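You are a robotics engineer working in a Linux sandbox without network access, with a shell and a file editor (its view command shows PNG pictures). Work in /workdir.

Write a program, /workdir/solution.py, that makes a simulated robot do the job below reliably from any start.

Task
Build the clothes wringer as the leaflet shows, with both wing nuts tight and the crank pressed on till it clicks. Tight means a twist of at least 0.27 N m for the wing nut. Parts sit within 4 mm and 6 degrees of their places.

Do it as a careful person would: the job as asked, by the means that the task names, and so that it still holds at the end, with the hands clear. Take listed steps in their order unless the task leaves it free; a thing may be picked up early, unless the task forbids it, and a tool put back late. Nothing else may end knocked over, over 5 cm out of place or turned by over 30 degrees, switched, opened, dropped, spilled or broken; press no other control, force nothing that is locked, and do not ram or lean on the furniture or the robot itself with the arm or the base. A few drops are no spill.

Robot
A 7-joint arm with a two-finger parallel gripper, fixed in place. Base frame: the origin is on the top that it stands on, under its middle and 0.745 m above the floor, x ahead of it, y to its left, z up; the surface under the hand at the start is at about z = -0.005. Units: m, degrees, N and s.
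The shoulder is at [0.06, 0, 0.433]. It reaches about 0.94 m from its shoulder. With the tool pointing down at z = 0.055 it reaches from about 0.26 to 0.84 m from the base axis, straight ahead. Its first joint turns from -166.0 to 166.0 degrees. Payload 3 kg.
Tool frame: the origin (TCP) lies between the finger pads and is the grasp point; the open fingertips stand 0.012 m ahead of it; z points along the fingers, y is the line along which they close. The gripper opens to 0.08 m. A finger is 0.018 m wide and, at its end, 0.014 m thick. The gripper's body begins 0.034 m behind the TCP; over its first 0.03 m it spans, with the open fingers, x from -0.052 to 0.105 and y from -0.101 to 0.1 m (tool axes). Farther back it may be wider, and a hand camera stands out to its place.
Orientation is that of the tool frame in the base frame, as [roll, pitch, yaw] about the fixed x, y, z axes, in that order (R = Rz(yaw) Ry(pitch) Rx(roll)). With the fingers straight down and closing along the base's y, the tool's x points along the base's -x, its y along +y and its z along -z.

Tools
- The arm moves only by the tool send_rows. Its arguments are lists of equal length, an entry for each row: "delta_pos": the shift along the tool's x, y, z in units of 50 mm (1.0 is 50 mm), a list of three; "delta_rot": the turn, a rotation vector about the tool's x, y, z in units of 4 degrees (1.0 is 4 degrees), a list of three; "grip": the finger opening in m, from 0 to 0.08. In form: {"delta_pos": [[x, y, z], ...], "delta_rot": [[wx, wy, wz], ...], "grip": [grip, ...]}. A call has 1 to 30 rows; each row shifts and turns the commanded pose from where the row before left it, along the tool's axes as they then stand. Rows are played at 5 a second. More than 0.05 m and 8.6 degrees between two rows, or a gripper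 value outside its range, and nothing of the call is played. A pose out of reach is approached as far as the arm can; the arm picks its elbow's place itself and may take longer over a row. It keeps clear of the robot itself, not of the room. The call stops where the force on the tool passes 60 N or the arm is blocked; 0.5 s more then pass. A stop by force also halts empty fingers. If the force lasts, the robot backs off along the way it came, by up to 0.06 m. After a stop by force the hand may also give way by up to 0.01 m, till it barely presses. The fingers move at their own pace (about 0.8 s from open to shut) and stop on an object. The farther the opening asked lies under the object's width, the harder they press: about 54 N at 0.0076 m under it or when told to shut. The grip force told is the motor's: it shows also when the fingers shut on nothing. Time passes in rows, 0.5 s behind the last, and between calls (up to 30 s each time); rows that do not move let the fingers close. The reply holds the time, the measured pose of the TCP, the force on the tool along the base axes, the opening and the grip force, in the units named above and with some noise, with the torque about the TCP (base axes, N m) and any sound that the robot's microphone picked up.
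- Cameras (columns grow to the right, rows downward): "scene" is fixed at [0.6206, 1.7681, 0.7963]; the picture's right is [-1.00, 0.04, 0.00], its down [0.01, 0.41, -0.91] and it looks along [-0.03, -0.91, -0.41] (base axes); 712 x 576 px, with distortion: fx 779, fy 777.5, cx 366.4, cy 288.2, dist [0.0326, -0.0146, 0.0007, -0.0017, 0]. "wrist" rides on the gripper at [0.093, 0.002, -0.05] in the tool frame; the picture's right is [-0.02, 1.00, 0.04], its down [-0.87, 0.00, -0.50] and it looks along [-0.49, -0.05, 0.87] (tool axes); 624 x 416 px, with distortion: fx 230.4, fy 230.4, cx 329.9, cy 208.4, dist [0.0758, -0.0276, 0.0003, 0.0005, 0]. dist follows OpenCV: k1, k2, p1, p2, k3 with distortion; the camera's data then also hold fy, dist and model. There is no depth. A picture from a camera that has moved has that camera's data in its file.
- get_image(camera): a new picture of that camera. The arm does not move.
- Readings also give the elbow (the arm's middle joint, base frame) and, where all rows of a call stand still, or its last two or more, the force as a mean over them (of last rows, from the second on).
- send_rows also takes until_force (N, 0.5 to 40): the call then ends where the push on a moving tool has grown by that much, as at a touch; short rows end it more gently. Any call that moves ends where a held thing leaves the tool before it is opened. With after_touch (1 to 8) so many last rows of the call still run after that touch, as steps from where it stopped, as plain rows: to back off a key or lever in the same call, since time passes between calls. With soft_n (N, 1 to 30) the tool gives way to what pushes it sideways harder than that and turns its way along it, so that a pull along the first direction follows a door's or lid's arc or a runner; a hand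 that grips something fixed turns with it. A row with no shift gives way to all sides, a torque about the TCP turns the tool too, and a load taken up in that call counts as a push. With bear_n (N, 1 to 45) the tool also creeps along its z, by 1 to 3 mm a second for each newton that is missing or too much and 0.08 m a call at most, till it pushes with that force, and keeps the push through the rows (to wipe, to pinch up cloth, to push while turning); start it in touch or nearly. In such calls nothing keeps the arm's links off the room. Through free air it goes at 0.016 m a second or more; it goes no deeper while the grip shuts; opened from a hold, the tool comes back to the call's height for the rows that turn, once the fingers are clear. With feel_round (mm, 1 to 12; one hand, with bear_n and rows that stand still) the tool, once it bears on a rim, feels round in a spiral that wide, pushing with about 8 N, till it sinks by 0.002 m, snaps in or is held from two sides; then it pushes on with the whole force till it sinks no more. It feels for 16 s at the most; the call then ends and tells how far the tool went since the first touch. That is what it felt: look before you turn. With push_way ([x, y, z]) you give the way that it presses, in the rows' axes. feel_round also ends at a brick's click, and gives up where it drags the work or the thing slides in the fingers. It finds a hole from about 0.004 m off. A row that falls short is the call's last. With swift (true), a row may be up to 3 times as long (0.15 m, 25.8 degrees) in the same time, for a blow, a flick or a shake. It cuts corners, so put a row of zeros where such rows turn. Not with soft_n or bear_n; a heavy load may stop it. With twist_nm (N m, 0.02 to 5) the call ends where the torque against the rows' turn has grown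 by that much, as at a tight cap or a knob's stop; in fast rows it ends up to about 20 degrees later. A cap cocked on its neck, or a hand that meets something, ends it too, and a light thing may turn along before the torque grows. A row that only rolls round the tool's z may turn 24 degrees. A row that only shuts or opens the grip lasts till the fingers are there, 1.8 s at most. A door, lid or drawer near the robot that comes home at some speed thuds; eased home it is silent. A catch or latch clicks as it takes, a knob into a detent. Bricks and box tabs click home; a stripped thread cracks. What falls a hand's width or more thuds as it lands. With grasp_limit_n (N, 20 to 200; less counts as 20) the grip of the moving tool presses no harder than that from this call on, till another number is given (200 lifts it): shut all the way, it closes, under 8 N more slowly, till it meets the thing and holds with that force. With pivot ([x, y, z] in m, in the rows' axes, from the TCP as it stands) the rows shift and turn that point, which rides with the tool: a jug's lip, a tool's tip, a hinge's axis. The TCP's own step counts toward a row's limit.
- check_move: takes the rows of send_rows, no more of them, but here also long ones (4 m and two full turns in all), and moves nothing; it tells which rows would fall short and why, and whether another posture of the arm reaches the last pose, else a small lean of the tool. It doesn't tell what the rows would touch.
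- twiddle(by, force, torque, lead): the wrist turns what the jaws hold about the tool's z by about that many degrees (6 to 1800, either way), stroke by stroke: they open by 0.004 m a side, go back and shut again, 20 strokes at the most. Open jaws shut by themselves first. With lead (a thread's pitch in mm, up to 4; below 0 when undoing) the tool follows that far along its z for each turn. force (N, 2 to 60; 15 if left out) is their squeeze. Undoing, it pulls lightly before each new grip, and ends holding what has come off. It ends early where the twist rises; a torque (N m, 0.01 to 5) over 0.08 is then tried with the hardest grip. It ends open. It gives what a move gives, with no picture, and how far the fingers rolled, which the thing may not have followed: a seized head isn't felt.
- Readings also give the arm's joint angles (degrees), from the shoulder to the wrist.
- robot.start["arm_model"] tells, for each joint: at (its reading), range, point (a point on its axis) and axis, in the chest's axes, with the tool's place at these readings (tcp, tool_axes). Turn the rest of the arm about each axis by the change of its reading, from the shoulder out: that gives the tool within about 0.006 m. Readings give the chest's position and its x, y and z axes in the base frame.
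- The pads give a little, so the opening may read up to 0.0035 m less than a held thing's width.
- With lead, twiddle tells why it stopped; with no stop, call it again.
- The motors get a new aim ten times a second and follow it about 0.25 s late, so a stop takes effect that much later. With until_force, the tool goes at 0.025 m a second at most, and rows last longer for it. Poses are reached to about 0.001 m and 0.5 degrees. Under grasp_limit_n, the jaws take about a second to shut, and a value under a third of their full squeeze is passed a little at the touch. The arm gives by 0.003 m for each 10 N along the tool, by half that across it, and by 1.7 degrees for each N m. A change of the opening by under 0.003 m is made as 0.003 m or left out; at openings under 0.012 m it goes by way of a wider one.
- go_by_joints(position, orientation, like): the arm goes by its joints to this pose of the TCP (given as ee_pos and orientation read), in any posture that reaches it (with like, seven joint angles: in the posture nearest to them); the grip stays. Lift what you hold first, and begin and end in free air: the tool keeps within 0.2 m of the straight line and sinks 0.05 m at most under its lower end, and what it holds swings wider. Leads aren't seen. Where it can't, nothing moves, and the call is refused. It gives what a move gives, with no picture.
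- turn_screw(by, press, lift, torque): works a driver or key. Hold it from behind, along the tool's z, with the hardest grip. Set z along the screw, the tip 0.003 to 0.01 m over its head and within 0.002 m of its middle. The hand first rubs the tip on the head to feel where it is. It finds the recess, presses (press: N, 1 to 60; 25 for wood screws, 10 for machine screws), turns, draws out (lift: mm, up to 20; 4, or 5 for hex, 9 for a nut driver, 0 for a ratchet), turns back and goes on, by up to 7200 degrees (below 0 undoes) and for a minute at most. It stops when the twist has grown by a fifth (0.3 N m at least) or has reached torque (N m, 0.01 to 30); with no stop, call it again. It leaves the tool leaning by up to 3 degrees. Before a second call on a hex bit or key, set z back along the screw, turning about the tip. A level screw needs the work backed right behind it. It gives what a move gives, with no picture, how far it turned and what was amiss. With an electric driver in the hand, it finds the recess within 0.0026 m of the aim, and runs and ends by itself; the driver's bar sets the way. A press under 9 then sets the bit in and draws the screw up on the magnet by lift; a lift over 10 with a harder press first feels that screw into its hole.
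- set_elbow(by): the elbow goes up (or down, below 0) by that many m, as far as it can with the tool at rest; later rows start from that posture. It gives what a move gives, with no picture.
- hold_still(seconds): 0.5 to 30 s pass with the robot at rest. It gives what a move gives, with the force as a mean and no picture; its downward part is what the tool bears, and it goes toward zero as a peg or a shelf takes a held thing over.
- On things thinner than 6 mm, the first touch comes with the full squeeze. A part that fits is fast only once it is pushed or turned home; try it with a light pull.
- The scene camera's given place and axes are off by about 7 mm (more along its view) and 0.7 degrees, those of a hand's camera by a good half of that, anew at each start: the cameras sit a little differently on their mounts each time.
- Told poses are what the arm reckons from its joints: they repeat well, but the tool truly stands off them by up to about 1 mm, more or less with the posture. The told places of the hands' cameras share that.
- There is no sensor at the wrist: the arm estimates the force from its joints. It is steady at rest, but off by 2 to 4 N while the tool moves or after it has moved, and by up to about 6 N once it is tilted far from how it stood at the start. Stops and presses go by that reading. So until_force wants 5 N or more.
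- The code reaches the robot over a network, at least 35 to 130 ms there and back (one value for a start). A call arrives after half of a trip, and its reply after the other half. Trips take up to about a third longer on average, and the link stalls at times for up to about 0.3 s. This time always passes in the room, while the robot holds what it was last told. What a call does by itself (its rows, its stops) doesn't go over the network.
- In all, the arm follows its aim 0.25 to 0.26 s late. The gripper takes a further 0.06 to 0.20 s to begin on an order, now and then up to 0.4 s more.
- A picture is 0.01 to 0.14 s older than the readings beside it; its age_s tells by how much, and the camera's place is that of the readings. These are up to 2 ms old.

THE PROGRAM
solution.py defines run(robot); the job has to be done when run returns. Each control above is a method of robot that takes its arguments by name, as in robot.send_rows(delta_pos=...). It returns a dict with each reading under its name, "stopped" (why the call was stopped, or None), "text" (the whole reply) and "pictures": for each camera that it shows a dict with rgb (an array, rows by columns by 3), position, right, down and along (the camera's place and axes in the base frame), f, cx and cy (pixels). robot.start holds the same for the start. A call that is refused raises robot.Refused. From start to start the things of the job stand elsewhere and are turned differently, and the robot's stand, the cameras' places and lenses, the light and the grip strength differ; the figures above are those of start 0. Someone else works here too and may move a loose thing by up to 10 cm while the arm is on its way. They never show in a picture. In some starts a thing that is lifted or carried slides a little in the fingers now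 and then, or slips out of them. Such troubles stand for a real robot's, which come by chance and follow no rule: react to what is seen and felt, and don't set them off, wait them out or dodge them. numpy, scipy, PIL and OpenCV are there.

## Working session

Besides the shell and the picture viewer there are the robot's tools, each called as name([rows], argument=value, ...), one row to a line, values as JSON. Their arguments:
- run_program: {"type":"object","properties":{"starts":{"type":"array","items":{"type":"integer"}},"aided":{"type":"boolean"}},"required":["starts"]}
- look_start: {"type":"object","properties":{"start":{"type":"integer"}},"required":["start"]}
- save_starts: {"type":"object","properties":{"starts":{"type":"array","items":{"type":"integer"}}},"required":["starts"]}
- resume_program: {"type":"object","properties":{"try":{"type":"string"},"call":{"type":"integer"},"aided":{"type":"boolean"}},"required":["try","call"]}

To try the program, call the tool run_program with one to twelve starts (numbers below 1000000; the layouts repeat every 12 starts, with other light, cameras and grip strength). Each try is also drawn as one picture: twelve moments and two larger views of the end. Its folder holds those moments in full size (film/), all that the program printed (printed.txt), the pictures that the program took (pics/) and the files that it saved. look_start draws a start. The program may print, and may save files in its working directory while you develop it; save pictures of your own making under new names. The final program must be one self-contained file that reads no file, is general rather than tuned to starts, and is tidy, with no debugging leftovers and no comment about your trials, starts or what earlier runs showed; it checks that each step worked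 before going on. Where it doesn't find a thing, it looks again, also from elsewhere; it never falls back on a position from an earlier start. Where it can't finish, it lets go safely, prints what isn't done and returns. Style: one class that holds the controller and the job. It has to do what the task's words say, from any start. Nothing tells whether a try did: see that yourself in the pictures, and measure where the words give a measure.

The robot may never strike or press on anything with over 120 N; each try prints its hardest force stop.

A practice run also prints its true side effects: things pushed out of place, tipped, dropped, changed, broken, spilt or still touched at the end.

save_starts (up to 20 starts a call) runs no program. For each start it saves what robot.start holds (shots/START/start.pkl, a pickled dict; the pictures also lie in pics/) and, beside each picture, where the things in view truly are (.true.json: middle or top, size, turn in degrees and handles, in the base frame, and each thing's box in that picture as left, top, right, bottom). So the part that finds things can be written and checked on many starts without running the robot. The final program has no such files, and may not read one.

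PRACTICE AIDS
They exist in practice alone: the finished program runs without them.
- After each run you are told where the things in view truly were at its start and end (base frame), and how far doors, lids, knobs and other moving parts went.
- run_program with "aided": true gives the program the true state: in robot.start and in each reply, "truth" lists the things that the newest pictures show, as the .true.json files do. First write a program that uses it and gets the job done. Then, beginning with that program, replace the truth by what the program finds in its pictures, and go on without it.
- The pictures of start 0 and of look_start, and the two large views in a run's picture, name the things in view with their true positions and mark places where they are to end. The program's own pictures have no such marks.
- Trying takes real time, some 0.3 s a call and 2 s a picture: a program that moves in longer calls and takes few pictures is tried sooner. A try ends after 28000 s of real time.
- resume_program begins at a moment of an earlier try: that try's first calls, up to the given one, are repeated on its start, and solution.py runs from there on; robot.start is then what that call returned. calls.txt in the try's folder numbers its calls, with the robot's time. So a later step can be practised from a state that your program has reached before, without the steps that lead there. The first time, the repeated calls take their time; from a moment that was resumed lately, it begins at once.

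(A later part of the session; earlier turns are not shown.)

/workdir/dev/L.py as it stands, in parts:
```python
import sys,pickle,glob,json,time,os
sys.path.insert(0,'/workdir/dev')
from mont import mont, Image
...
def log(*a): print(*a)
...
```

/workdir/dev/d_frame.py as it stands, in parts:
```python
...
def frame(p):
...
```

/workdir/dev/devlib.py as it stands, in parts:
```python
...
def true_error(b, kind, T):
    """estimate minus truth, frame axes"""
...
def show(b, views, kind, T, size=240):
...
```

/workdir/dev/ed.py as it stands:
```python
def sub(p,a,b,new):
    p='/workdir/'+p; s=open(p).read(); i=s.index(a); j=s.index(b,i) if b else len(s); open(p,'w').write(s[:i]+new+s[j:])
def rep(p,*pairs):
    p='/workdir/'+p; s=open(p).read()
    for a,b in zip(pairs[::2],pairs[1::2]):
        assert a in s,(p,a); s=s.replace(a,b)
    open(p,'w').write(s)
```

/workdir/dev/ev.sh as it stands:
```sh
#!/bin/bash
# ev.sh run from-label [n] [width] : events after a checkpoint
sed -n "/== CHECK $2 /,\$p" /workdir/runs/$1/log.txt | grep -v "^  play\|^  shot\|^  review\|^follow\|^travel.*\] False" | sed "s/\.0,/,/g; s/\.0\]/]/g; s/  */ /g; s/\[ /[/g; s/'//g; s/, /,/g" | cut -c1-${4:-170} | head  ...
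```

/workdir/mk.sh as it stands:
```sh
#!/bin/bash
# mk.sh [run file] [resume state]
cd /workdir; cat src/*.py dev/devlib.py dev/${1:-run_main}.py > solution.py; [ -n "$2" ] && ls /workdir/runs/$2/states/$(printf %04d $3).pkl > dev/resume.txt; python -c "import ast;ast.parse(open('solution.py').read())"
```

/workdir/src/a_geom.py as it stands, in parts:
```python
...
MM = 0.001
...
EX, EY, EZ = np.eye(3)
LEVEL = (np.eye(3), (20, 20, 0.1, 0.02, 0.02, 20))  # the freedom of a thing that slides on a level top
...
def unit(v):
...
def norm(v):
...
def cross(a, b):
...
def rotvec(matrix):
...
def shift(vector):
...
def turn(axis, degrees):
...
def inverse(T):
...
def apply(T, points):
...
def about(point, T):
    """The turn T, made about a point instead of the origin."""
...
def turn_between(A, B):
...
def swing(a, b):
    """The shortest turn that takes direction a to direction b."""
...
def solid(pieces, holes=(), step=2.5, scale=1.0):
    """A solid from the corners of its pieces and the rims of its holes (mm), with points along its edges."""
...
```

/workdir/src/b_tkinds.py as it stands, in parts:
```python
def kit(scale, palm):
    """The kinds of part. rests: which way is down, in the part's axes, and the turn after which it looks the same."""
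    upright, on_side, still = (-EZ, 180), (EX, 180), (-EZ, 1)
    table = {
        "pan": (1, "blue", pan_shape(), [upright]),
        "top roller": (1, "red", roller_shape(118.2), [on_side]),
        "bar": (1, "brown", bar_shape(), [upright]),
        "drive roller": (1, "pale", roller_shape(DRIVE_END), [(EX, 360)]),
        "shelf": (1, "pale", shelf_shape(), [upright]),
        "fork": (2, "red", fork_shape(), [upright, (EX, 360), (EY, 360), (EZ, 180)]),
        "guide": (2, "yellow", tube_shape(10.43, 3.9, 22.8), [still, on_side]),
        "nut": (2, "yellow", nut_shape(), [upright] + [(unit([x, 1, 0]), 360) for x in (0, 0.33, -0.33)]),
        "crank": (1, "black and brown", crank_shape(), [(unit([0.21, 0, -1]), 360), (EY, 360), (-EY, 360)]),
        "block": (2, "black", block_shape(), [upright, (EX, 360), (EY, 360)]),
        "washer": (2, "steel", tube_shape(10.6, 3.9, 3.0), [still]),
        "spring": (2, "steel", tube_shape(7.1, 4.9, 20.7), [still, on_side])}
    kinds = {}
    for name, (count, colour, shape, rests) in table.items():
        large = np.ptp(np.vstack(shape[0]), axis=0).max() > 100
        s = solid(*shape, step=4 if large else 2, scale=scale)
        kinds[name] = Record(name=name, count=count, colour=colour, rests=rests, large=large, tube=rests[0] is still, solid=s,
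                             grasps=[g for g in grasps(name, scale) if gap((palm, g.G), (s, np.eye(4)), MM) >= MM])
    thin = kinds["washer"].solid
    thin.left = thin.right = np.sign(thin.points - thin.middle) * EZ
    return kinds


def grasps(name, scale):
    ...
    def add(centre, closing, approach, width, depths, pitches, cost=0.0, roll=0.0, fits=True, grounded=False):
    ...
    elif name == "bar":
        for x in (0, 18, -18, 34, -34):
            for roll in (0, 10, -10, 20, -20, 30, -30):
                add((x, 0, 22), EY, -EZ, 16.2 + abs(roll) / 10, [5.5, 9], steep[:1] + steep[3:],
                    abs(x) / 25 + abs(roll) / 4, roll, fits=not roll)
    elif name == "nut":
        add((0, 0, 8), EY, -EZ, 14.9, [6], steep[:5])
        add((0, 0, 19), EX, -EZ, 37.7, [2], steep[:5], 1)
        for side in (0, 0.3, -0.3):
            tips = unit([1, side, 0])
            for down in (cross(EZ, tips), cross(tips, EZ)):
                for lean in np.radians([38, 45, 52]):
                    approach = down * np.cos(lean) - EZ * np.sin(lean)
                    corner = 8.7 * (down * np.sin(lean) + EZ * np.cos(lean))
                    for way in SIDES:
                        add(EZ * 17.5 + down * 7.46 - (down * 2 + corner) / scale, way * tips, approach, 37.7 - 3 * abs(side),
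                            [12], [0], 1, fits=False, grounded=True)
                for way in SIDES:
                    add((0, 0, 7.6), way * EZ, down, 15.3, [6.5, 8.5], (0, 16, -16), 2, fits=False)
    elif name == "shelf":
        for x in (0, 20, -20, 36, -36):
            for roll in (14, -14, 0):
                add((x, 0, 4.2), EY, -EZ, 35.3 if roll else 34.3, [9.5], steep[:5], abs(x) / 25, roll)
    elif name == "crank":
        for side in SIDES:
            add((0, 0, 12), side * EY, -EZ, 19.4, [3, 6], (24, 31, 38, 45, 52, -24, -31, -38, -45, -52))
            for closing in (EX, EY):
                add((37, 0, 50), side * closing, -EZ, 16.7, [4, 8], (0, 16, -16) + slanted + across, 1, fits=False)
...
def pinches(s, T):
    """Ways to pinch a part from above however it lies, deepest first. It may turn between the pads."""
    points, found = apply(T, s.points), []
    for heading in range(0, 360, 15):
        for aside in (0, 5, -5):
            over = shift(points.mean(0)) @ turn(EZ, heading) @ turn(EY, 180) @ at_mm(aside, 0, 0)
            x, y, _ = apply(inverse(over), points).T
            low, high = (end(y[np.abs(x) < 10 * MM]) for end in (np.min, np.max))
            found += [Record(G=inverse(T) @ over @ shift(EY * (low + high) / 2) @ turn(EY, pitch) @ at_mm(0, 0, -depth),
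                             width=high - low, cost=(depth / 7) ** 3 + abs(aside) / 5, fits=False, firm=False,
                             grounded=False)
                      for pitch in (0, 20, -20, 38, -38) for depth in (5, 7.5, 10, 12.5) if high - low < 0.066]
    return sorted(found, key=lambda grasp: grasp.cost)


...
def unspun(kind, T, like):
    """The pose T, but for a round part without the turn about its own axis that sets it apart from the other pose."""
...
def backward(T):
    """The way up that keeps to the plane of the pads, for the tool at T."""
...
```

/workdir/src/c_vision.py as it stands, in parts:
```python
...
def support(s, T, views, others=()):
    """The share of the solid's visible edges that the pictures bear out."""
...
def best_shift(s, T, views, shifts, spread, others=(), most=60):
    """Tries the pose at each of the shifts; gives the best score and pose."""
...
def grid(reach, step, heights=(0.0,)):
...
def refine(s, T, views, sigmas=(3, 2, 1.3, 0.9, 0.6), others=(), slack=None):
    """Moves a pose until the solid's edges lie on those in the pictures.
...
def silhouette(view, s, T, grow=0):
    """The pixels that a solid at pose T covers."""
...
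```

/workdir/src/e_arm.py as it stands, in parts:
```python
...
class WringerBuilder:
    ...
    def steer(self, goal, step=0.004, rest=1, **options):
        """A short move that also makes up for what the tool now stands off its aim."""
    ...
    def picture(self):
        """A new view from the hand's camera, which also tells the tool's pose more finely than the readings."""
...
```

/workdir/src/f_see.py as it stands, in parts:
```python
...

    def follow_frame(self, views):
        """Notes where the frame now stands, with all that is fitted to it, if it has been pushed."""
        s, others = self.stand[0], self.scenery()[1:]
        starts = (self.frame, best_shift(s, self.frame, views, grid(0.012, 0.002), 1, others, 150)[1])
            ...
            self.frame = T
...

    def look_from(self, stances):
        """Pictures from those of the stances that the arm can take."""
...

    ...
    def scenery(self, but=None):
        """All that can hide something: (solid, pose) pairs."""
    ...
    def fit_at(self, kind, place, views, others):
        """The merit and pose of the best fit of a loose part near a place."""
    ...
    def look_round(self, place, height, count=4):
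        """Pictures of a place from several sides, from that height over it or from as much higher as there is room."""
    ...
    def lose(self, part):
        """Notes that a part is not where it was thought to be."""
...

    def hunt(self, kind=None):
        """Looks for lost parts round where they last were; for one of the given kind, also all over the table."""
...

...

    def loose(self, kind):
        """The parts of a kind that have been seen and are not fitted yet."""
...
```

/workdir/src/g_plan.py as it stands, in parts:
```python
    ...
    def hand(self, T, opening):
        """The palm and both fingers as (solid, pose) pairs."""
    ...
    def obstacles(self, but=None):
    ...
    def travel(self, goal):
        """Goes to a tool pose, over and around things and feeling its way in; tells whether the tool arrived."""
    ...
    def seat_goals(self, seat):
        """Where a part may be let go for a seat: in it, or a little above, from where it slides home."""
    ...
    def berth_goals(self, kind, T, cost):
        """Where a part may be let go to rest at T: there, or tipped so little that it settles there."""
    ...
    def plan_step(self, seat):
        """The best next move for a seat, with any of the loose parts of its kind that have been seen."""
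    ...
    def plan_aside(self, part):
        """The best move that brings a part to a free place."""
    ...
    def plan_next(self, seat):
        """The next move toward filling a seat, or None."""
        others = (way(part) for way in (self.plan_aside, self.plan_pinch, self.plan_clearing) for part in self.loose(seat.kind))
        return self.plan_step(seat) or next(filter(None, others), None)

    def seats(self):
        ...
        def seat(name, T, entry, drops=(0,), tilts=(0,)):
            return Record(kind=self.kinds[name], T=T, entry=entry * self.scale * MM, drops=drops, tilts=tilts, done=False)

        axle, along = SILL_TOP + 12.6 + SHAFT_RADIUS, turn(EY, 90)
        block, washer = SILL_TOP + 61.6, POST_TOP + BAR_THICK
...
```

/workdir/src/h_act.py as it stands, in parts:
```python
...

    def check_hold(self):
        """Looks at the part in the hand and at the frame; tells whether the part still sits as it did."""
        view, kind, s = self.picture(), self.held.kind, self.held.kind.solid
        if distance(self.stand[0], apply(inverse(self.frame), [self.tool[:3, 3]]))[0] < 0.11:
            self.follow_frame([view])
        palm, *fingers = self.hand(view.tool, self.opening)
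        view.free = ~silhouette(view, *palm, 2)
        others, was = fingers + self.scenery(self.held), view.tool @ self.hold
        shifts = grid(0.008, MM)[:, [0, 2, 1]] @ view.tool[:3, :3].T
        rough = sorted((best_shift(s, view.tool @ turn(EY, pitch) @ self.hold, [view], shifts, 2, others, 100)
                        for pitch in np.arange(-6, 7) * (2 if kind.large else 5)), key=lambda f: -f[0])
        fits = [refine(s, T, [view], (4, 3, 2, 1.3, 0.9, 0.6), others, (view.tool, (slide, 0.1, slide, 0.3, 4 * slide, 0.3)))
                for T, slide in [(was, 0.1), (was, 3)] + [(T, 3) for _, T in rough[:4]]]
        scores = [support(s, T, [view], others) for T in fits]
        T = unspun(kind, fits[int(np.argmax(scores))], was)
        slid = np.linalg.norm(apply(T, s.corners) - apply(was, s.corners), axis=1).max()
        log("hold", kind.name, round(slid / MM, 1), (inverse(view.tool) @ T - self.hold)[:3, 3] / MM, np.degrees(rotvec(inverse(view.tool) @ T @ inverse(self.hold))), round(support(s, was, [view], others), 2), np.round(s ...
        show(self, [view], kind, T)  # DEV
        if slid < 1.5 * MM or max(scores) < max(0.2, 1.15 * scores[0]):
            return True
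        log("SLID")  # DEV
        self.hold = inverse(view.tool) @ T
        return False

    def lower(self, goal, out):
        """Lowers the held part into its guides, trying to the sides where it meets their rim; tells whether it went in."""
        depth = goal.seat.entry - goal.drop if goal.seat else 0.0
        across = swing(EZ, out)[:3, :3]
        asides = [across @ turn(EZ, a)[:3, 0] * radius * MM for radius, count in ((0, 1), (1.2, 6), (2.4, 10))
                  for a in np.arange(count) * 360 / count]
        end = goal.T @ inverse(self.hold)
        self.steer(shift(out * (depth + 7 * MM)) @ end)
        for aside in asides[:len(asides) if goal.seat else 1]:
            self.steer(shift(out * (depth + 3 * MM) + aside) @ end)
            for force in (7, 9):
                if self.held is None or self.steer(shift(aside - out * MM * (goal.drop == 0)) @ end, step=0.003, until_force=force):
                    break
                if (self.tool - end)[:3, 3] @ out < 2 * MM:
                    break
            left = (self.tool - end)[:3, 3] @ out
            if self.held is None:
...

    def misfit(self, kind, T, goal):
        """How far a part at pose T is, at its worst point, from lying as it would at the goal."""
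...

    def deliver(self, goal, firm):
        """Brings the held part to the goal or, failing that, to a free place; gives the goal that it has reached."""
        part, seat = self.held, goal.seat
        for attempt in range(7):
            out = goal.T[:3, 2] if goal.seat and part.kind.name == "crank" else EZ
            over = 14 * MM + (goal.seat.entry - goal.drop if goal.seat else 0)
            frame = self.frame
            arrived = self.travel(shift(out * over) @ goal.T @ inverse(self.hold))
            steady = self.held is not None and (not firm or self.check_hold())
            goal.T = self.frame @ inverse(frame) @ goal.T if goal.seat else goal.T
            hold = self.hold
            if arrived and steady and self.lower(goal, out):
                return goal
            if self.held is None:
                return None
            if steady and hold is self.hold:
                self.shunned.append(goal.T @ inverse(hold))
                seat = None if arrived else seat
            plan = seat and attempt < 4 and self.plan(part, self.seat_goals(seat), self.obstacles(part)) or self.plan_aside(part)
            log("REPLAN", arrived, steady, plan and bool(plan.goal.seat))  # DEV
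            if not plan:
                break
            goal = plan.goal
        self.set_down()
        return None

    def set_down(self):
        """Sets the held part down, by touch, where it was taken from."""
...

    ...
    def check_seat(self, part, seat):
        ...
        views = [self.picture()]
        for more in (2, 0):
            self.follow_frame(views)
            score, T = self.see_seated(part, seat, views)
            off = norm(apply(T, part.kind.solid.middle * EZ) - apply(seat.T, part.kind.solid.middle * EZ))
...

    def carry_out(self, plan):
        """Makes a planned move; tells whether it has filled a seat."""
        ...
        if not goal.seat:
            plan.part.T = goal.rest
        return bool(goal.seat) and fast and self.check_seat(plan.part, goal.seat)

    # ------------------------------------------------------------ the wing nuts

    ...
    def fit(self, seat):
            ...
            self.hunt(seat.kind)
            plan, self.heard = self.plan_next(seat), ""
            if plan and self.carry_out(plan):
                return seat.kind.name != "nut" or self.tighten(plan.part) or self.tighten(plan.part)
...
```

```bash
cd /workdir/dev && cat > /tmp/e.py <<'EOF'
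import sys; sys.path.insert(0,'/workdir/dev')
from ed import *
# nuts and pinches
rep('src/b_tkinds.py', 'for x in (0, 0.33, -0.33)]', 'for x in (0.33, -0.33)]')
sub('src/b_tkinds.py', '        for side in (0, 0.3, -0.3):', '    elif name == "shelf":', '''        for tips in unit([[1, 0.3, 0], [1, -0.3, 0], [-1, 0.3, 0], [-1, -0.3, 0]]):
            for down in (cross(EZ, tips), cross(tips, EZ)):
                for lean in np.radians([38, 45, 52, 20, 0, -20, -38]):
                    approach = down * np.cos(lean) - EZ * np.sin(lean)
                    corner = 8.7 * np.sign(lean) * (down * np.sin(lean) + EZ * np.cos(lean))
                    add(EZ * 17.5 + down * 7.46 - (down * 2 + corner) / scale, tips, approach, 36.8, [12], [0], 1,
                        fits=False, grounded=True)
                upper_wing = EZ * 10.3 - tips * 8 * np.sign(down[0] * tips[0])
                add(upper_wing, np.sign(tips[0]) * EZ, down, 20.7, [6.5, 8.5], (0, 16, -16), 3, fits=False)
''')
rep('src/b_tkinds.py', '''            low, high = (end(y[np.abs(x) < 10 * MM]) for end in (np.min, np.max))
''', '''            low, high = (end(y[np.abs(x) < 10 * MM]) for end in (np.min, np.max))
            beside = [x[beyond] for beyond in (y < low - MM, y > high + MM) if beyond.any()]
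            wedged = any(sides.min() < 0 < sides.max() for sides in beside)
''', '''cost=(depth / 7) ** 3 + abs(aside) / 5, fits=False, firm=False,
                             grounded=False)''', '''cost=(depth / 7) ** 3 + abs(aside) / 5 + len(beside), fits=False,
                             firm=False, grounded=False)''', 'if high - low < 0.066]', 'if high - low < 0.066 and not wedged]')
# frame
sub('src/f_see.py', '    def follow_frame(self, views):', '    def look_from(', '''    def pushed_frame(self, views, reach=0.012, turns=(0,)):
        """The frame's new pose if the pictures show that it has been pushed, else None."""
        s, others = self.stand[0], self.scenery()[1:]
        rough = max((best_shift(s, self.frame @ turn(EZ, a), views, grid(reach, 0.003), 2, others, 120) for a in turns),
                    key=lambda f: f[0])[1]
        fits = [refine(s, T, views, (4, 3, 2, 1.3, 0.9, 0.6), others, LEVEL) for T in (self.frame, rough)]
        score, T = max(((support(s, T, views, others), T) for T in fits), key=lambda f: f[0])
        moved = np.linalg.norm(apply(T, s.corners) - apply(self.frame, s.corners), axis=1).max()
        log("follow", len(views), round(support(*self.stand, views, others), 2), round(score, 2), (T - self.frame)[:3, 3] @ self.frame[:3, :3] / MM, round(turn_between(T, self.frame), 2))  # DEV
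        return T if moved > MM and score > max(0.3, 1.15 * support(*self.stand, views, others)) else None

    def follow_frame(self):
        """Looks where the frame now stands; all that is fitted to it has gone along."""
        self.grip = 0.08
        views = self.look_round(self.frame[:3, 3], 240, 3)
        T = self.pushed_frame(views, 0.11, range(-24, 25, 3)) if len(views) > 1 else None
        if T is not None:
            log("FRAME MOVED")  # DEV
            for thing in self.steps + [part for part in self.parts if part.seat]:
                thing.T = T @ inverse(self.frame) @ thing.T
            self.frame = T
            self.fixed[2] = self.stand = (self.stand[0], T)

''')
# hold
sub('src/h_act.py', '    def check_hold(self):', '    def misfit(', '''    def check_hold(self):
        """Looks at the part in the hand; tells whether it still sits as it did. A spring is too slight to be judged so."""
        kind, s = self.held.kind, self.held.kind.solid
        if kind.name == "spring":
            return True
        view, holds = self.picture(), [self.hold]
        palm, *fingers = self.hand(view.tool, self.opening)
        view.free = ~silhouette(view, *palm, 2)
        others, was, down = fingers + self.scenery(self.held), view.tool @ self.hold, -backward(view.tool)
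        if kind.name in ("bar", "shelf") and abs(self.hold[1, 2]) > 0.05:
            square = swing(self.hold[:3, 1], EY * self.hold[1, 1]) @ self.hold
            holds.append(shift(-EY * square[1, 3]) @ square)
        shifts = np.array([down * a + cross(down, view.tool[:3, 1]) * b for a in range(9) for b in (-1, 0, 1)]) * MM
        rough = sorted((best_shift(s, view.tool @ about(3 * MM * EZ, turn(EY, pitch)) @ hold, [view], shifts, 2, others, 100)
                        for hold in holds for pitch in np.arange(-6, 7) * (5 if kind.name == "nut" else 2)), key=lambda f: -f[0])
        axes = swing(view.tool[:3, 2], down) @ view.tool
        fits = [refine(s, T, [view], (4, 3, 2, 1.3, 0.9, 0.6), others, (axes, (0.1, 0.1, slide, 0.3, 4 * slide, 0.3)))
                for T, slide in [(was, 0.1), (was, 2)] + [(T, 2) for _, T in rough[:4]]]
        scores = [support(s, T, [view], others) for T in fits]
        T = unspun(kind, fits[int(np.argmax(scores))], was)
        slid = np.linalg.norm(apply(T, s.corners) - apply(was, s.corners), axis=1).max()
        log("hold", kind.name, round(slid / MM, 1), (inverse(view.tool) @ T - self.hold)[:3, 3] / MM, np.degrees(rotvec(inverse(view.tool) @ T @ inverse(self.hold))), round(support(s, was, [view], others), 2), np.round(scores, 2).tolist(), true_error(self, kind, was), true_error(self, kind, T))  # DEV
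        show(self, [view], kind, T)  # DEV
        if slid < 1.5 * MM or max(scores) < max(0.2, 1.15 * scores[0]):
            return True
        log("SLID")  # DEV
        self.hold = inverse(view.tool) @ T
        return False

    def lower(self, goal, out):
        """Lowers the held part into its guides, trying to the sides where they meet their rim; tells whether it went in."""
        kind, depth = self.held.kind, goal.seat.entry - goal.drop if goal.seat else 0.0
        rings = ((0, 1), (1.2, 6), (2.4, 10))[:2 + goal.seat.missed if goal.seat else 1]
        asides = [swing(EZ, out)[:3, :3] @ turn(EZ, a)[:3, 0] * radius * MM for radius, count in rings
                  for a in np.arange(count) * 360 / count]
        end = goal.T @ inverse(self.hold)
        self.steer(shift(out * (depth + 7 * MM)) @ end)
        for aside in asides:
            self.steer(shift(out * (depth + 3 * MM) + aside) @ end)
            for force in (7, 9):
                if self.held is None or self.steer(shift(aside - out * MM * (goal.drop == 0)) @ end, step=0.003, until_force=force):
                    break
                if (self.tool - end)[:3, 3] @ out < 2 * MM:
                    break
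            left = (self.tool - end)[:3, 3] @ out
            if self.held is None:
                return False
            log("left", round(left / MM, 1), "of", round(depth / MM, 1), aside @ self.frame[:3, :3] / MM, true_error(self, kind, self.tool @ self.hold))  # DEV
            inside = left < max(2 * MM, depth - (3 if kind.name == "spring" else 6) * MM) or not goal.seat
            steady = not (kind.large or not inside and not aside.any()) or self.check_hold()
            if inside and (steady or not goal.seat or self.misfit(kind, self.tool @ self.hold, goal.T) < 5 * MM):
                return True
            self.steer(shift(out * (depth + (3 if steady else 14) * MM - left)) @ self.tool)
            if not steady:
                return False
        goal.seat.missed = True
        return False

''')
sub('src/h_act.py', '    def deliver(self, goal, firm):', '    def set_down(', '''    def deliver(self, goal, firm):
        """Brings the held part to the goal or, failing that, to a free place; gives the goal that it has reached."""
        part, kind = self.held, self.held.kind
        for attempt in range(7):
            out = goal.T[:3, 2] if goal.seat and kind.name == "crank" else EZ
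            over, hold = 14 * MM + (goal.seat.entry - goal.drop if goal.seat else 0), self.hold
            arrived = self.travel(shift(out * over) @ goal.T @ inverse(hold))
            if arrived and self.held and (not firm or self.check_hold()) and self.lower(goal, out):
                return goal
            if self.held is None:
                return None
            slid = hold is not self.hold
            if not slid:
                self.shunned.append(goal.T @ inverse(hold))
            again = attempt < 4 and (not arrived or slid and not (goal.seat and kind.name == "bar"))
            goals = again and (self.seat_goals(goal.seat) if goal.seat else self.berth_goals(kind, goal.rest, 0))
            plan = goals and self.plan(part, goals, self.obstacles(part)) or self.plan_aside(part)
            log("REPLAN", arrived, slid, plan and bool(plan.goal.seat))  # DEV
            if not plan:
                break
            goal = plan.goal
        self.set_down()
        return None

''')
rep('src/h_act.py', '''        for more in (2, 0):
            self.follow_frame(views)
''', '''        if self.pushed_frame(views) is not None:
            self.follow_frame()
        for more in (2, 0):
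''', '''            plan.part.T = goal.rest
''', '''            plan.part.T = goal.rest
            if plan.goal.seat and plan.goal.seat.missed:
                self.follow_frame()
''', '''        self.follow_frame(views)
        part.T = self.see''', '''        if self.pushed_frame(views) is not None:
            self.follow_frame()
        part.T = self.see''')
rep('src/g_plan.py', '''            return Record(kind=self.kinds[name], T=T, entry=entry * self.scale * MM, drops=drops, tilts=tilts, done=False)
''', '''            return Record(kind=self.kinds[name], T=T, entry=entry * self.scale * MM, drops=drops, tilts=tilts,
                          done=False, missed=False)
''', '''        return self.plan_step(seat) or next(filter(None, others), None)
''', '''        return self.plan_step(seat) or next(filter(None, others), None)
''')
sub('src/h_act.py', '            plan, self.heard = self.plan_next(seat), ""', '            if plan and self.carry_out(plan):', '''            plan, self.heard = self.plan_step(seat), ""
            if not plan:
                for part in self.loose(seat.kind):
                    self.examine(part)
                plan = self.plan_next(seat)
''')
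rep('src/f_see.py', '    def hunt(self, kind=None):', '''    def examine(self, part):
        """Makes sure how a loose part lies, by close looks from several sides."""
        self.grip, middle = 0.08, apply(part.T, part.kind.solid.middle)
        views = self.look_round(middle, 150 if part.kind.large else 80, 3)
        merit, T = self.fit_at(part.kind, middle, views, self.scenery(part))
        log("EXAMINE", part.kind.name, len(views), round(merit, 2))  # DEV
        if merit > 0.45:
            part.T = T
        elif len(views) > 1:
            self.lose(part)

    def hunt(self, kind=None):''')
EOF
python /tmp/e.py && cd /workdir && time bash dev/par.sh dev/t_plan.py
```

```text
0 20 block* 20 l13>l29 h265 w40 t9| bar* 20 l33>l32 h358 w17| nut* 21 l45>l28 h100 w37 t18| nut** 31 l14>l14 h7 w21 t90| crank** 31 l20>l20 h205 w17 t90| 
1 17 nut** 29 l1>l18 h337 w20 t90| nut** 30 l1>l18 h210 w20 t90| guide 15 l30>l60 h105 w20| crank 11 l20>l20 h259 w16 t90| 
3 16 fork 19 l8>l8 h270 d15 w24| bar* 20 l33>l32 h15 w17| nut** 30 l1>l18 h24 w21 t90| nut 2 l0>l0 h43 w36 PINCH t75| crank 3 l20>l20 h253 w38 PINCH t90| 
4 20 bar* 20 l27>l26 h7 w18| nut* 17 l45>l28 h80 w38 t18| nut** 28 l20>l20 h196 w38 t90| crank* 15 l0>l12 h5 w17 t12| 
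5 19 nut** 30 l1>l18 h340 w20 t90| crank* 20 l45>l46 h87 w16 t12| 
6 19 block* 21 l16>l16 h33 w41| bar* 16 l5>l10 h183 w18| nut* 22 l20>l53 h287 w38 t18| nut 3 l20>l20 h48 w32 PINCH t112| crank** 33 l0>l16 h33 d3 w19 t90| 
7 16 fork 14 l31>l31 h270 d36 w23| fork 6 l38>l38 h279 w45 PINCH t90| bar* 21 l22>l25 h186 w18| nut** 30 l1>l18 h328 w20 t90| nut** 29 l1>l18 h328 w20 t90| crank** 31 l9>l0 h249 w16 t90| 
8 15 WASHER?| nut** 31 l1>l18 h32 w20 t90| nut 4 l20>l20 h95 w36 PINCH t90| crank* 16 l16>l20 h288 w16 t12| 
9 17 bar* 18 l16>l19 h331 w18| nut* 16 l45>l28 h108 w38 t18| nut* 22 l20>l53 h316 w38 t18| crank* 15 l0>l12 h2 w17 t12| 
10 19 nut** 30 l2>l2 h336 w21 t90| nut 4 l20>l20 h92 w31 PINCH t90| crank** 37 l0>l0 h197 w19 t90| 
11 18 block 1 l20>l20 h275 w47 PINCH t23| bar* 22 l23>l31 h9 w18| nut* 23 l45>l28 h80 w36 t18| nut** 26 l2>l2 h76 w36 t90| crank** 29 l7>l15 h95 w16 t90| 
real	1m55.281s
user	3m20.524s
sys	0m0.544s
```

```bash
cd /workdir && ./mk.sh run_main
```

```text
(no output)
```

run_program(starts=[0,9,5,2], aided=true)

```text
start 0: the program ran to its end; ended at 695 s after 380 calls; force stops 0; side effects: none; picture: runs/023_start0/film.png
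truly, at the start (base frame, m): drip pan middle [0.707, 0.144, 0.015], turned 120.0 degrees; drive roller middle [0.678, -0.04, 0.027], turned -55.0 degrees; top roller middle [0.73, -0.097, 0.027], turned -55.0 degrees; top bar middle [0.868, -0.185, 0.017], turned 44.0 degrees; feed shelf middle [0.58, 0.323, 0.016], turned -60.0 degrees; bearing fork middle [0.291, 0.291, 0.035], turned -57.0 degrees; pressure block middle [0.3, 0.207, 0.011], turned 29.0 degrees; coil spring middle [0.249, 0.446, 0.005], turned 77.0 degrees; cloth guide middle [0.535, 0.442, 0.016], turned 93.0 degrees; steel washer middle [0.375, 0.459, 0.014], turned -73.0 degrees; bearing fork middle [0.237, 0.334, 0.035], turned -123.0 degrees; pressure block middle [0.353, 0.33, 0.017], turned 44.0 degrees; coil spring middle [0.303, 0.425, 0.015], turned -110.0 degrees; cloth guide middle [0.415, 0.338, 0.016], turned 105.0 degrees; steel washer middle [0.439, 0.496, 0.014], turned -51.0 degrees; wringer crank middle [0.538, 0.262, 0.014], turned -54.0 degrees
truly, at the end (base frame, m): drip pan middle [0.52, 0.089, 0.026], turned -55.0 degrees; drive roller middle [0.513, 0.097, 0.064], turned 34.0 degrees; top roller middle [0.519, 0.089, 0.102], turned 35.0 degrees; top bar middle [0.897, -0.184, 0.017], turned 76.0 degrees; feed shelf middle [0.58, 0.323, 0.016], turned -60.0 degrees; bearing fork middle [0.46, 0.173, 0.077], turned 125.0 degrees; pressure block middle [0.578, 0.004, 0.12], turned -55.0 degrees; coil spring middle [0.46, 0.174, 0.133], turned 53.0 degrees; cloth guide middle [0.535, 0.442, 0.016], turned 93.0 degrees; steel washer middle [0.375, 0.459, 0.014], turned -73.0 degrees; bearing fork middle [0.578, 0.004, 0.077], turned 125.0 degrees; pressure block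 middle [0.46, 0.173, 0.12], turned -55.0 degrees; coil spring middle [0.578, 0.004, 0.133], turned 156.0 degrees; cloth guide middle [0.415, 0.338, 0.016], turned 105.0 degrees; steel washer middle [0.439, 0.496, 0.014], turned -51.0 degrees; wringer crank middle [0.538, 0.262, 0.014], turned -54.0 degrees
FAILED 9 bar

start 9: the program ran to its end; ended at 1764 s after 1005 calls; force stops 0; side effects: none; picture: runs/023_start9/film.png
truly, at the start (base frame, m): drip pan middle [0.636, 0.405, 0.02], turned -33.0 degrees; drive roller middle [0.759, 0.176, 0.033], turned -33.0 degrees; top roller middle [0.686, 0.211, 0.033], turned 147.0 degrees; top bar middle [0.877, 0.068, 0.024], turned -69.0 degrees; feed shelf middle [0.446, 0.498, 0.022], turned -36.0 degrees; bearing fork middle [0.279, 0.471, 0.04], turned 154.0 degrees; pressure block middle [0.335, 0.427, 0.022], turned -93.0 degrees; coil spring middle [0.151, 0.484, 0.02], turned 63.0 degrees; cloth guide middle [0.355, 0.654, 0.011], turned 150.0 degrees; steel washer middle [0.214, 0.558, 0.019], turned -37.0 degrees; bearing fork middle [0.121, 0.403, 0.04], turned -83.0 degrees; pressure block middle [0.227, 0.365, 0.022], turned -29.0 degrees; coil spring middle [0.163, 0.513, 0.02], turned -41.0 degrees; cloth guide middle [0.293, 0.365, 0.021], turned -175.0 degrees; steel washer middle [0.248, 0.624, 0.019], turned 169.0 degrees; wringer crank middle [0.398, 0.459, 0.042], turned 147.0 degrees
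truly, at the end (base frame, m): drip pan middle [0.486, 0.269, 0.032], turned 147.0 degrees; drive roller middle [0.48, 0.273, 0.07], turned 57.0 degrees; top roller middle [0.489, 0.266, 0.108], turned -123.0 degrees; top bar middle [0.488, 0.268, 0.166], turned -33.0 degrees; feed shelf middle [0.516, 0.313, 0.08], turned -33.0 degrees; bearing fork middle [0.399, 0.324, 0.083], turned -33.0 degrees; pressure block middle [0.399, 0.325, 0.127], turned -33.0 degrees; cloth guide middle [0.458, 0.35, 0.096], turned 21.0 degrees; steel washer middle [0.564, 0.194, 0.165], turned -133.0 degrees; bearing fork middle [0.576, 0.211, 0.083], turned -33.0 degrees; pressure block middle [0.576, 0.211, 0.127], turned -33.0 degrees; cloth guide middle [0.573, 0.277, 0.096], turned 152.0 degrees; steel washer middle [0.41, 0.343, 0.165], turned 78.0 degrees; wringer crank middle [0.355, 0.352, 0.051], turned -122.0 degrees; wing nut middle [0.41, 0.343, 0.177], turned 151.0 degrees; wing nut middle [0.564, 0.193, 0.177], turned 148.0 degrees

start 5: the program ran to its end; ended at 1258 s after 647 calls; force stops 0; side effects: none; picture: runs/023_start5/film.png
truly, at the start (base frame, m): drip pan middle [0.746, 0.127, 0.016], turned -56.0 degrees; drive roller middle [0.788, -0.121, 0.028], turned -52.0 degrees; top roller middle [0.734, -0.067, 0.028], turned 128.0 degrees; top bar middle [0.805, -0.209, 0.027], turned 47.0 degrees; feed shelf middle [0.618, 0.288, 0.017], turned 144.0 degrees; bearing fork middle [0.496, 0.283, 0.035], turned 16.0 degrees; pressure block middle [0.405, 0.2, 0.018], turned 76.0 degrees; coil spring middle [0.305, 0.45, 0.007], turned 22.0 degrees; cloth guide middle [0.498, 0.374, 0.017], turned 35.0 degrees; steel washer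 middle [0.418, 0.404, 0.015], turned 113.0 degrees; bearing fork middle [0.417, 0.319, 0.035], turned -66.0 degrees; pressure block middle [0.576, 0.386, 0.018], turned 170.0 degrees; coil spring middle [0.333, 0.408, 0.007], turned -94.0 degrees; cloth guide middle [0.332, 0.23, 0.017], turned 146.0 degrees; steel washer middle [0.474, 0.453, 0.015], turned -47.0 degrees; wringer crank middle [0.595, 0.225, 0.015], turned 151.0 degrees
truly, at the end (base frame, m): drip pan middle [0.571, 0.049, 0.027], turned 128.0 degrees; drive roller middle [0.566, 0.055, 0.064], turned 38.0 degrees; top roller middle [0.571, 0.047, 0.101], turned -142.0 degrees; top bar middle [0.572, 0.048, 0.157], turned 128.0 degrees; feed shelf middle [0.612, 0.08, 0.074], turned 128.0 degrees; bearing fork middle [0.508, 0.129, 0.077], turned 128.0 degrees; pressure block middle [0.633, -0.031, 0.119], turned 128.0 degrees; coil spring middle [0.509, 0.129, 0.132], turned 6.0 degrees; cloth guide middle [0.653, 0.028, 0.089], turned 37.0 degrees; steel washer middle [0.617, -0.044, 0.155], turned -165.0 degrees; bearing fork middle [0.633, -0.031, 0.077], turned -52.0 degrees; pressure block middle [0.508, 0.129, 0.119], turned 128.0 degrees; coil spring middle [0.633, -0.03, 0.132], turned -148.0 degrees; cloth guide middle [0.572, 0.133, 0.089], turned 140.0 degrees; steel washer middle [0.525, 0.142, 0.155], turned 49.0 degrees; wringer crank middle [0.479, 0.168, 0.046], turned 38.0 degrees

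start 2: the program ran to its end; ended at 3724 s after 2735 calls; force stops 0; side effects: none; picture: runs/023_start2/film.png
truly, at the start (base frame, m): drip pan middle [0.697, 0.041, 0.012], turned -57.0 degrees; drive roller middle [0.723, -0.204, 0.024], turned -57.0 degrees; top roller middle [0.673, -0.144, 0.024], turned -57.0 degrees; top bar middle [0.782, -0.349, 0.012], turned 33.0 degrees; feed shelf middle [0.583, 0.218, 0.013], turned -57.0 degrees; bearing fork middle [0.453, 0.283, 0.032], turned 17.0 degrees; pressure block middle [0.392, 0.217, 0.014], turned 90.0 degrees; coil spring middle [0.342, 0.333, 0.012], turned -67.0 degrees; cloth guide middle [0.44, 0.184, 0.013], turned -38.0 degrees; steel washer middle [0.383, 0.368, 0.01], turned -39.0 degrees; bearing fork middle [0.22, 0.207, 0.003], turned 84.0 degrees; pressure block middle [0.308, 0.199, 0.014], turned 63.0 degrees; coil spring middle [0.283, 0.316, 0.012], turned -168.0 degrees; cloth guide middle [0.532, 0.359, 0.013], turned -2.0 degrees; steel washer middle [0.45, 0.412, 0.01], turned 147.0 degrees; wringer crank middle [0.633, 0.268, 0.006], turned 116.0 degrees
truly, at the end (base frame, m): drip pan middle [0.513, -0.013, 0.023], turned -57.0 degrees; drive roller middle [0.508, -0.003, 0.061], turned 33.0 degrees; top roller middle [0.515, -0.012, 0.099], turned -147.0 degrees; top bar middle [0.514, -0.012, 0.157], turned 123.0 degrees; feed shelf middle [0.465, 0.296, 0.005], turned 180.0 degrees; bearing fork middle [0.458, 0.076, 0.074], turned 123.0 degrees; pressure block middle [0.457, 0.077, 0.117], turned 123.0 degrees; coil spring middle [0.457, 0.076, 0.131], turned -81.0 degrees; cloth guide middle [0.386, 0.124, 0.013], turned -36.0 degrees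; steel washer middle [0.552, -0.111, 0.155], turned -125.0 degrees; bearing fork middle [0.57, -0.099, 0.074], turned -57.0 degrees; pressure block middle [0.57, -0.099, 0.117], turned 123.0 degrees; cloth guide middle [0.53, 0.357, 0.013], turned -2.0 degrees; steel washer middle [0.475, 0.088, 0.155], turned 56.0 degrees; wringer crank middle [0.632, 0.267, 0.006], turned 114.0 degrees; wing nut middle [0.475, 0.088, 0.167], turned 87.0 degrees
FAILED 14 shelf
```

```bash
cd /workdir && for k in 0 9 5 2; do echo "--- $k"; grep -E "CHECK|LOST|SLID|DROP|FAILED|MOVED|NOT SEATED|REPLAN|NO PLAN|NO WAY|missing|EXAMINE|TIGHT" runs/023_start$k/log.txt | sed 's/== CHECK \([0-9]*\) call \([0-9]*\).*/[\1@\2]/' | tr '\n' ';' | cut -c1-2500; echo; done; grep "CHECK 18" runs/023_start*/log.txt
```

```text
--- 0
missing [];[0@29];[1@50];[2@69];[3@88];REPLAN False False True;[4@107];[5@126];[6@144];[7@179];[8@196];[9@213];TAKE FAILED;TAKE FAILED;TAKE FAILED;TAKE FAILED;TAKE FAILED;TAKE FAILED;TAKE FAILED;TAKE FAILED;TAKE FAILED;TAKE FAILED;TAKE FAILED;EXAMINE bar 0 0.0;NO PLAN bar;LOST bar;EXAMINE bar 0 0.0;NO PLAN bar;LOST bar;NO PLAN bar;[18@379];

--- 9
missing [];[0@29];[1@50];[2@69];[3@89];[4@108];[5@127];[6@146];SLID;REPLAN True True True;[7@167];[8@185];[9@202];SLID;REPLAN True True False;DROPPED bar 0.0 0.0173;SLID;REPLAN True True False;[10@262];[11@280];[12@299];TIGHT True 0.2332;[13@426];DROPPED nut 0.0117 0.0357;DROPPED nut 0.0 0.0145;DROPPED nut 0.0 0.0145;EXAMINE nut 3 0.68;TIGHT True -0.1219;[14@617];LOST shelf;REPLAN True False False;REPLAN True False False;[15@904];[16@922];TAKE FAILED;LOST guide;[17@967];[18@1004];

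--- 5
missing [];[0@29];[1@50];[2@69];[3@88];[4@107];[5@126];[6@144];[7@162];[8@179];[9@196];[10@215];[11@233];[12@251];TIGHT True -0.4104;[13@345];TAKE FAILED;LOST guide;TIGHT True 0.1469;[14@528];[15@548];[16@567];[17@585];[18@646];

--- 2
missing [];[0@29];[1@49];[2@70];EXAMINE fork 0 0.0;[3@137];[4@156];[5@175];LOST guide;[6@206];[7@224];[8@241];[9@262];SLID;REPLAN True True False;[10@304];[11@322];[12@350];TIGHT True -0.2271;[13@488];TAKE FAILED;TAKE FAILED;DROPPED nut 0.0129 0.0357;EXAMINE nut 3 0.77;TIGHT True -0.9744;[14@676];REPLAN True False False;SLID;REPLAN True True True;REPLAN True False False;REPLAN True False False;REPLAN True False False;SLID;REPLAN True True True;REPLAN True False None;SLID;REPLAN True True True;REPLAN True False False;FRAME MOVED;REPLAN True False False;REPLAN True False False;SLID;REPLAN True True True;REPLAN True False None;REPLAN True False False;REPLAN True False False;FRAME MOVED;REPLAN True False False;REPLAN True False False;REPLAN True False False;REPLAN True False False;FRAME MOVED;SLID;REPLAN True True True;REPLAN True False False;[18@2734];

runs/023_start0/log.txt:== CHECK 18 call 379 real 916 cpu 80 sim 689.8
runs/023_start2/log.txt:== CHECK 18 call 2734 real 7111 cpu 198 sim 3720.6
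runs/023_start5/log.txt:== CHECK 18 call 646 real 2099 cpu 96 sim 1253.3
runs/023_start9/log.txt:== CHECK 18 call 1004 real 2799 cpu 118 sim 1757.6
```

View /workdir/runs/023_start5/film.png

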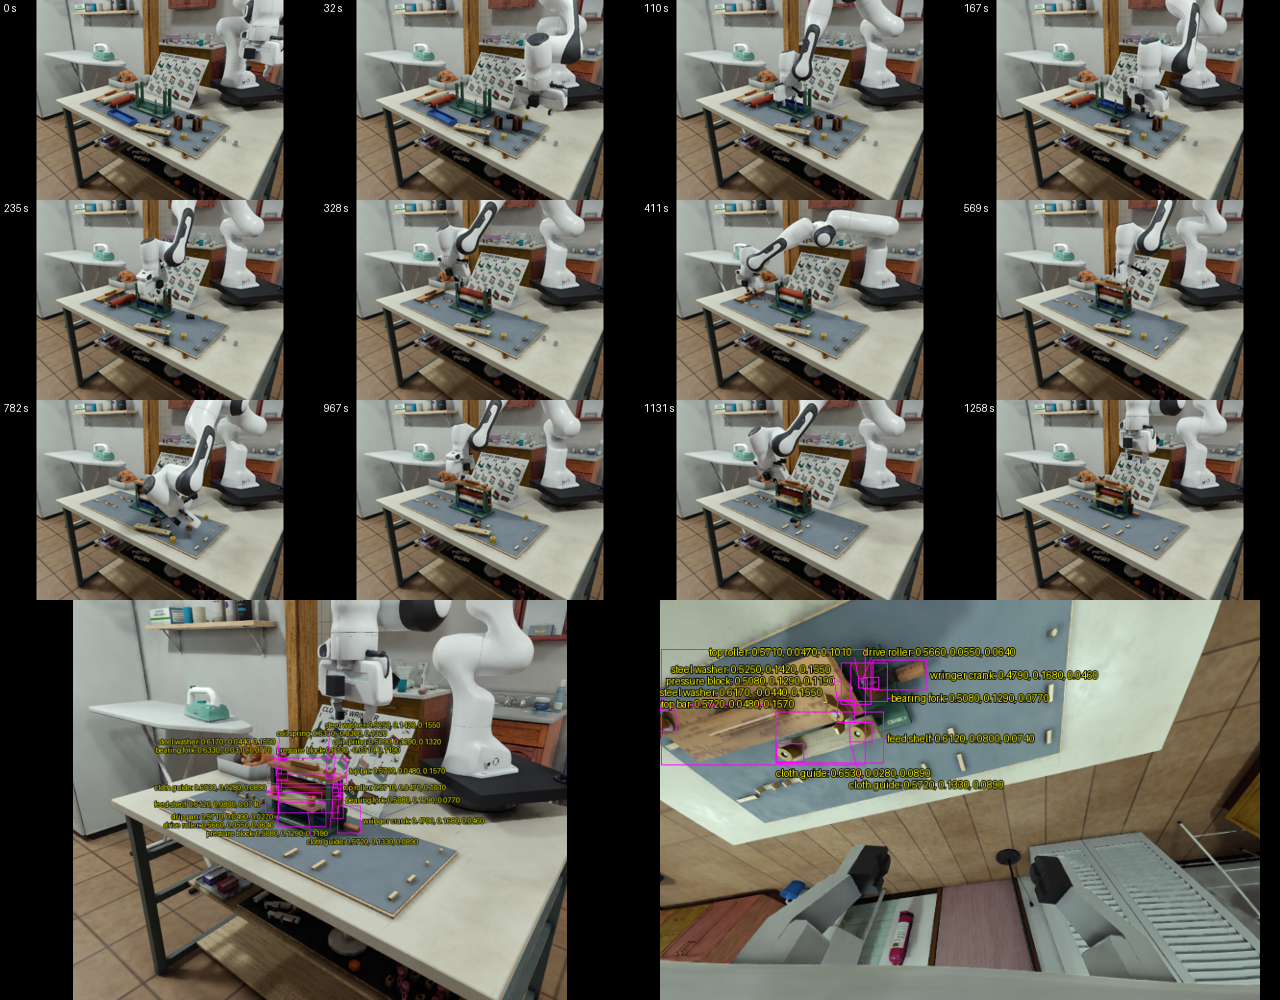

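```bash
cd /workdir && bash dev/ev.sh 023_start0 9 24 200; sed -n '/== CHECK 9 /,$p' runs/023_start0/log.txt | sed -n '8,18p' | cut -c1-220; python dev/tiles.py 023_start0 1 1 200 >/dev/null 2>&1; cat dev/tiles.py; ls runs/023_start0/tiles | tail -30 | tr '\n' ' '
```

```text
== CHECK 9 call 213 real 588 cpu 66 sim 433.8
plan bar moves 2 cost 19.6 at [-421.9 -129.7 -3.1] up [0. 0.2 1. ] l33 h279 > l32 h358 drop 0 w17 G[-36.9 0.8 26.7] 
inspect bar merit 0.71 (0.52,0.94,0.22) moved [-0.3 -0.3 1. ] 0.6 TRUE[-0.2 0.7 0.3] tilt 10
 wider 0.71
TAKE FAILED
plan bar moves 2 cost 19.7 at [-422. -129.3 -2.1] up [-0. -0.2 1. ] l32 h99 > l32 h178 drop 0 w17 G[36.9 -0.8 26.7] 
inspect bar merit 0.85 (0.66,0.82,0.06) moved [-0.4 0.2 0. ] 1.4 TRUE[-0.1 0.9 0.3] tilt 10
TAKE FAILED
plan bar moves 2 cost 20.3 at [-421.7 -129.1 -2.1] up [0. 0.2 1. ] l27 h280 > l31 h359 drop 0 w18 G[-20.3 1.7 26.8] 
inspect bar merit 0.68 (0.52,0.82,0.19) moved [0.5 -0.6 -0.1] 1.2 TRUE[-0.6 0.8 0.2] tilt 10
 wider 0.72
TAKE FAILED
plan bar moves 2 cost 20.3 at [-422.4 -129.2 -2.2] up [0. 0.2 1. ] l28 h281 > l31 h359 drop 0 w18 G[-2.2 1.7 26.8] 
inspect bar merit 0.64 (0.56,0.76,0.45) moved [2.1 -2.4 -0.1] 0.1 TRUE[-0.4 1.7 1.1] tilt 9
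 wider 0.64
TAKE FAILED
plan bar moves 2 cost 20.9 at [-425.6 -129.5 -2.4] up [-0. -0.2 1. ] l28 h101 > l31 h179 drop 0 w18 G[20.3 -1.7 26.8] 
inspect bar merit 0.81 (0.64,0.76,0.06) moved [3.3 -0.4 -0.4] 0.6 TRUE[0.6 0.6 0.7] tilt 9
TAKE FAILED
plan bar moves 2 cost 21.6 at [-427.8 -132. -2.7] up [-0. -0.2 1. ] l20 h100 > l25 h358 drop 0 w18 G[35.6 -1.8 27. ] 
inspect bar merit 0.82 (0.65,0.75,0.05) moved [2.4 -1. -0. ] 0.8 TRUE[0.6 0.3 0.7] tilt 8
TAKE FAILED
plan bar moves 2 cost 20.9 at [-430. -133.4 -2.7] up [0. 0.2 1. ] l21 h280 > l25 h178 drop 0 w18 G[-35.6 1.8 27. ] 
inspect bar merit 0.67 (0.56,0.74,0.3) moved [1.6 -1.5 -0.1] 0.4 TRUE[-0.2 -0.1 0.6] tilt 8
  shot 56 call 217 real 593 cpu 67 sim 438.7
inspect bar merit 0.71 (0.52, 0.94, 0.22) moved [-0.3 -0.3  1. ] 0.6 TRUE[-0.2  0.7  0.3] tilt 10
  wider 0.71
  play 2  at [-430.2  -92.8   46.6] err [ 0.2  0.7 -0.6] 0.31 [0.6, 1.9, 0.9] open 0.0287 q [-29.0, 82.0, 20.0, 49.0, 17.0, 39.0, -85.0] 
  play 9 {'until_force': 9} at [-431.4  -92.5   27.7] err [0.4 0.2 0.7] 0.12 [-1.3, 2.1, 2.9] open 0.0287 q [-28.0, 86.0, 20.0, 44.0, 16.0, 39.0, -85.0] 
  play 3 {'until_force': 9} at [-430.6  -92.6   26.6] err [0.1 0.5 3.9] 0.35 [-5.2, 4.3, 6.9] open 0.029 q [-28.0, 87.0, 20.0, 43.0, 16.0, 40.0, -84.0] 
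TAKE FAILED
  play 7  at [-430.8  -93.3   56. ] err [0.2 0.1 0.5] 0.22 [-0.4, 1.2, 0.5] open 0.0287 q [-30.0, 80.0, 20.0, 51.0, 17.0, 38.0, -84.0] 
plan bar moves 2 cost 19.7 at [-422.  -129.3   -2.1] up [-0.  -0.2  1. ] l32 h99 > l32 h178 drop 0 w17 G[36.9 -0.8 26.7] 
travel [-440.4  -33.4   83.2] [65, 88] False
  play 30  at [-440.   -33.8   82.7] err [ 0.1  0.5 -0.5] 0.2 [1.4, 1.7, -0.4] open 0.0287 q [-7.0, 77.0, -25.0, 48.0, 29.0, 59.0, 108.0] 
import sys,glob
sys.path.insert(0,'/workdir/dev')
from PIL import Image
run=sys.argv[1]; a=int(sys.argv[2]) if len(sys.argv)>2 else 0; b=int(sys.argv[3]) if len(sys.argv)>3 else 9999; sz=int(sys.argv[4]) if len(sys.argv)>4 else 160
F=[f for f in sorted(glob.glob(f'/workdir/runs/{run}/tiles/*.png')) if a<=int(f[-7:-4])<=b]
n=min(len(F),1280//sz); im=Image.new('RGB',(n*sz,-(-len(F)//n)*sz))
for i,f in enumerate(F): im.paste(Image.open(f).resize((sz,sz),Image.LANCZOS),(i%n*sz,i//n*sz))
im.save('/workdir/v/a.png')
037_051.png 038_052.png 039_053.png 040_054.png 041_055.png 042_056.png 043_057.png 044_058.png 045_059.png 046_060.png 047_061.png 048_062.png 049_063.png 050_064.png 051_065.png 052_066.png 053_067.png 054_068.png 055_069.png 056_070.png 057_071.png 058_072.png 059_073.png 060_074.png 061_075.png 062_076.png 063_077.png 064_078.png 065_079.png 066_080.png 
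```

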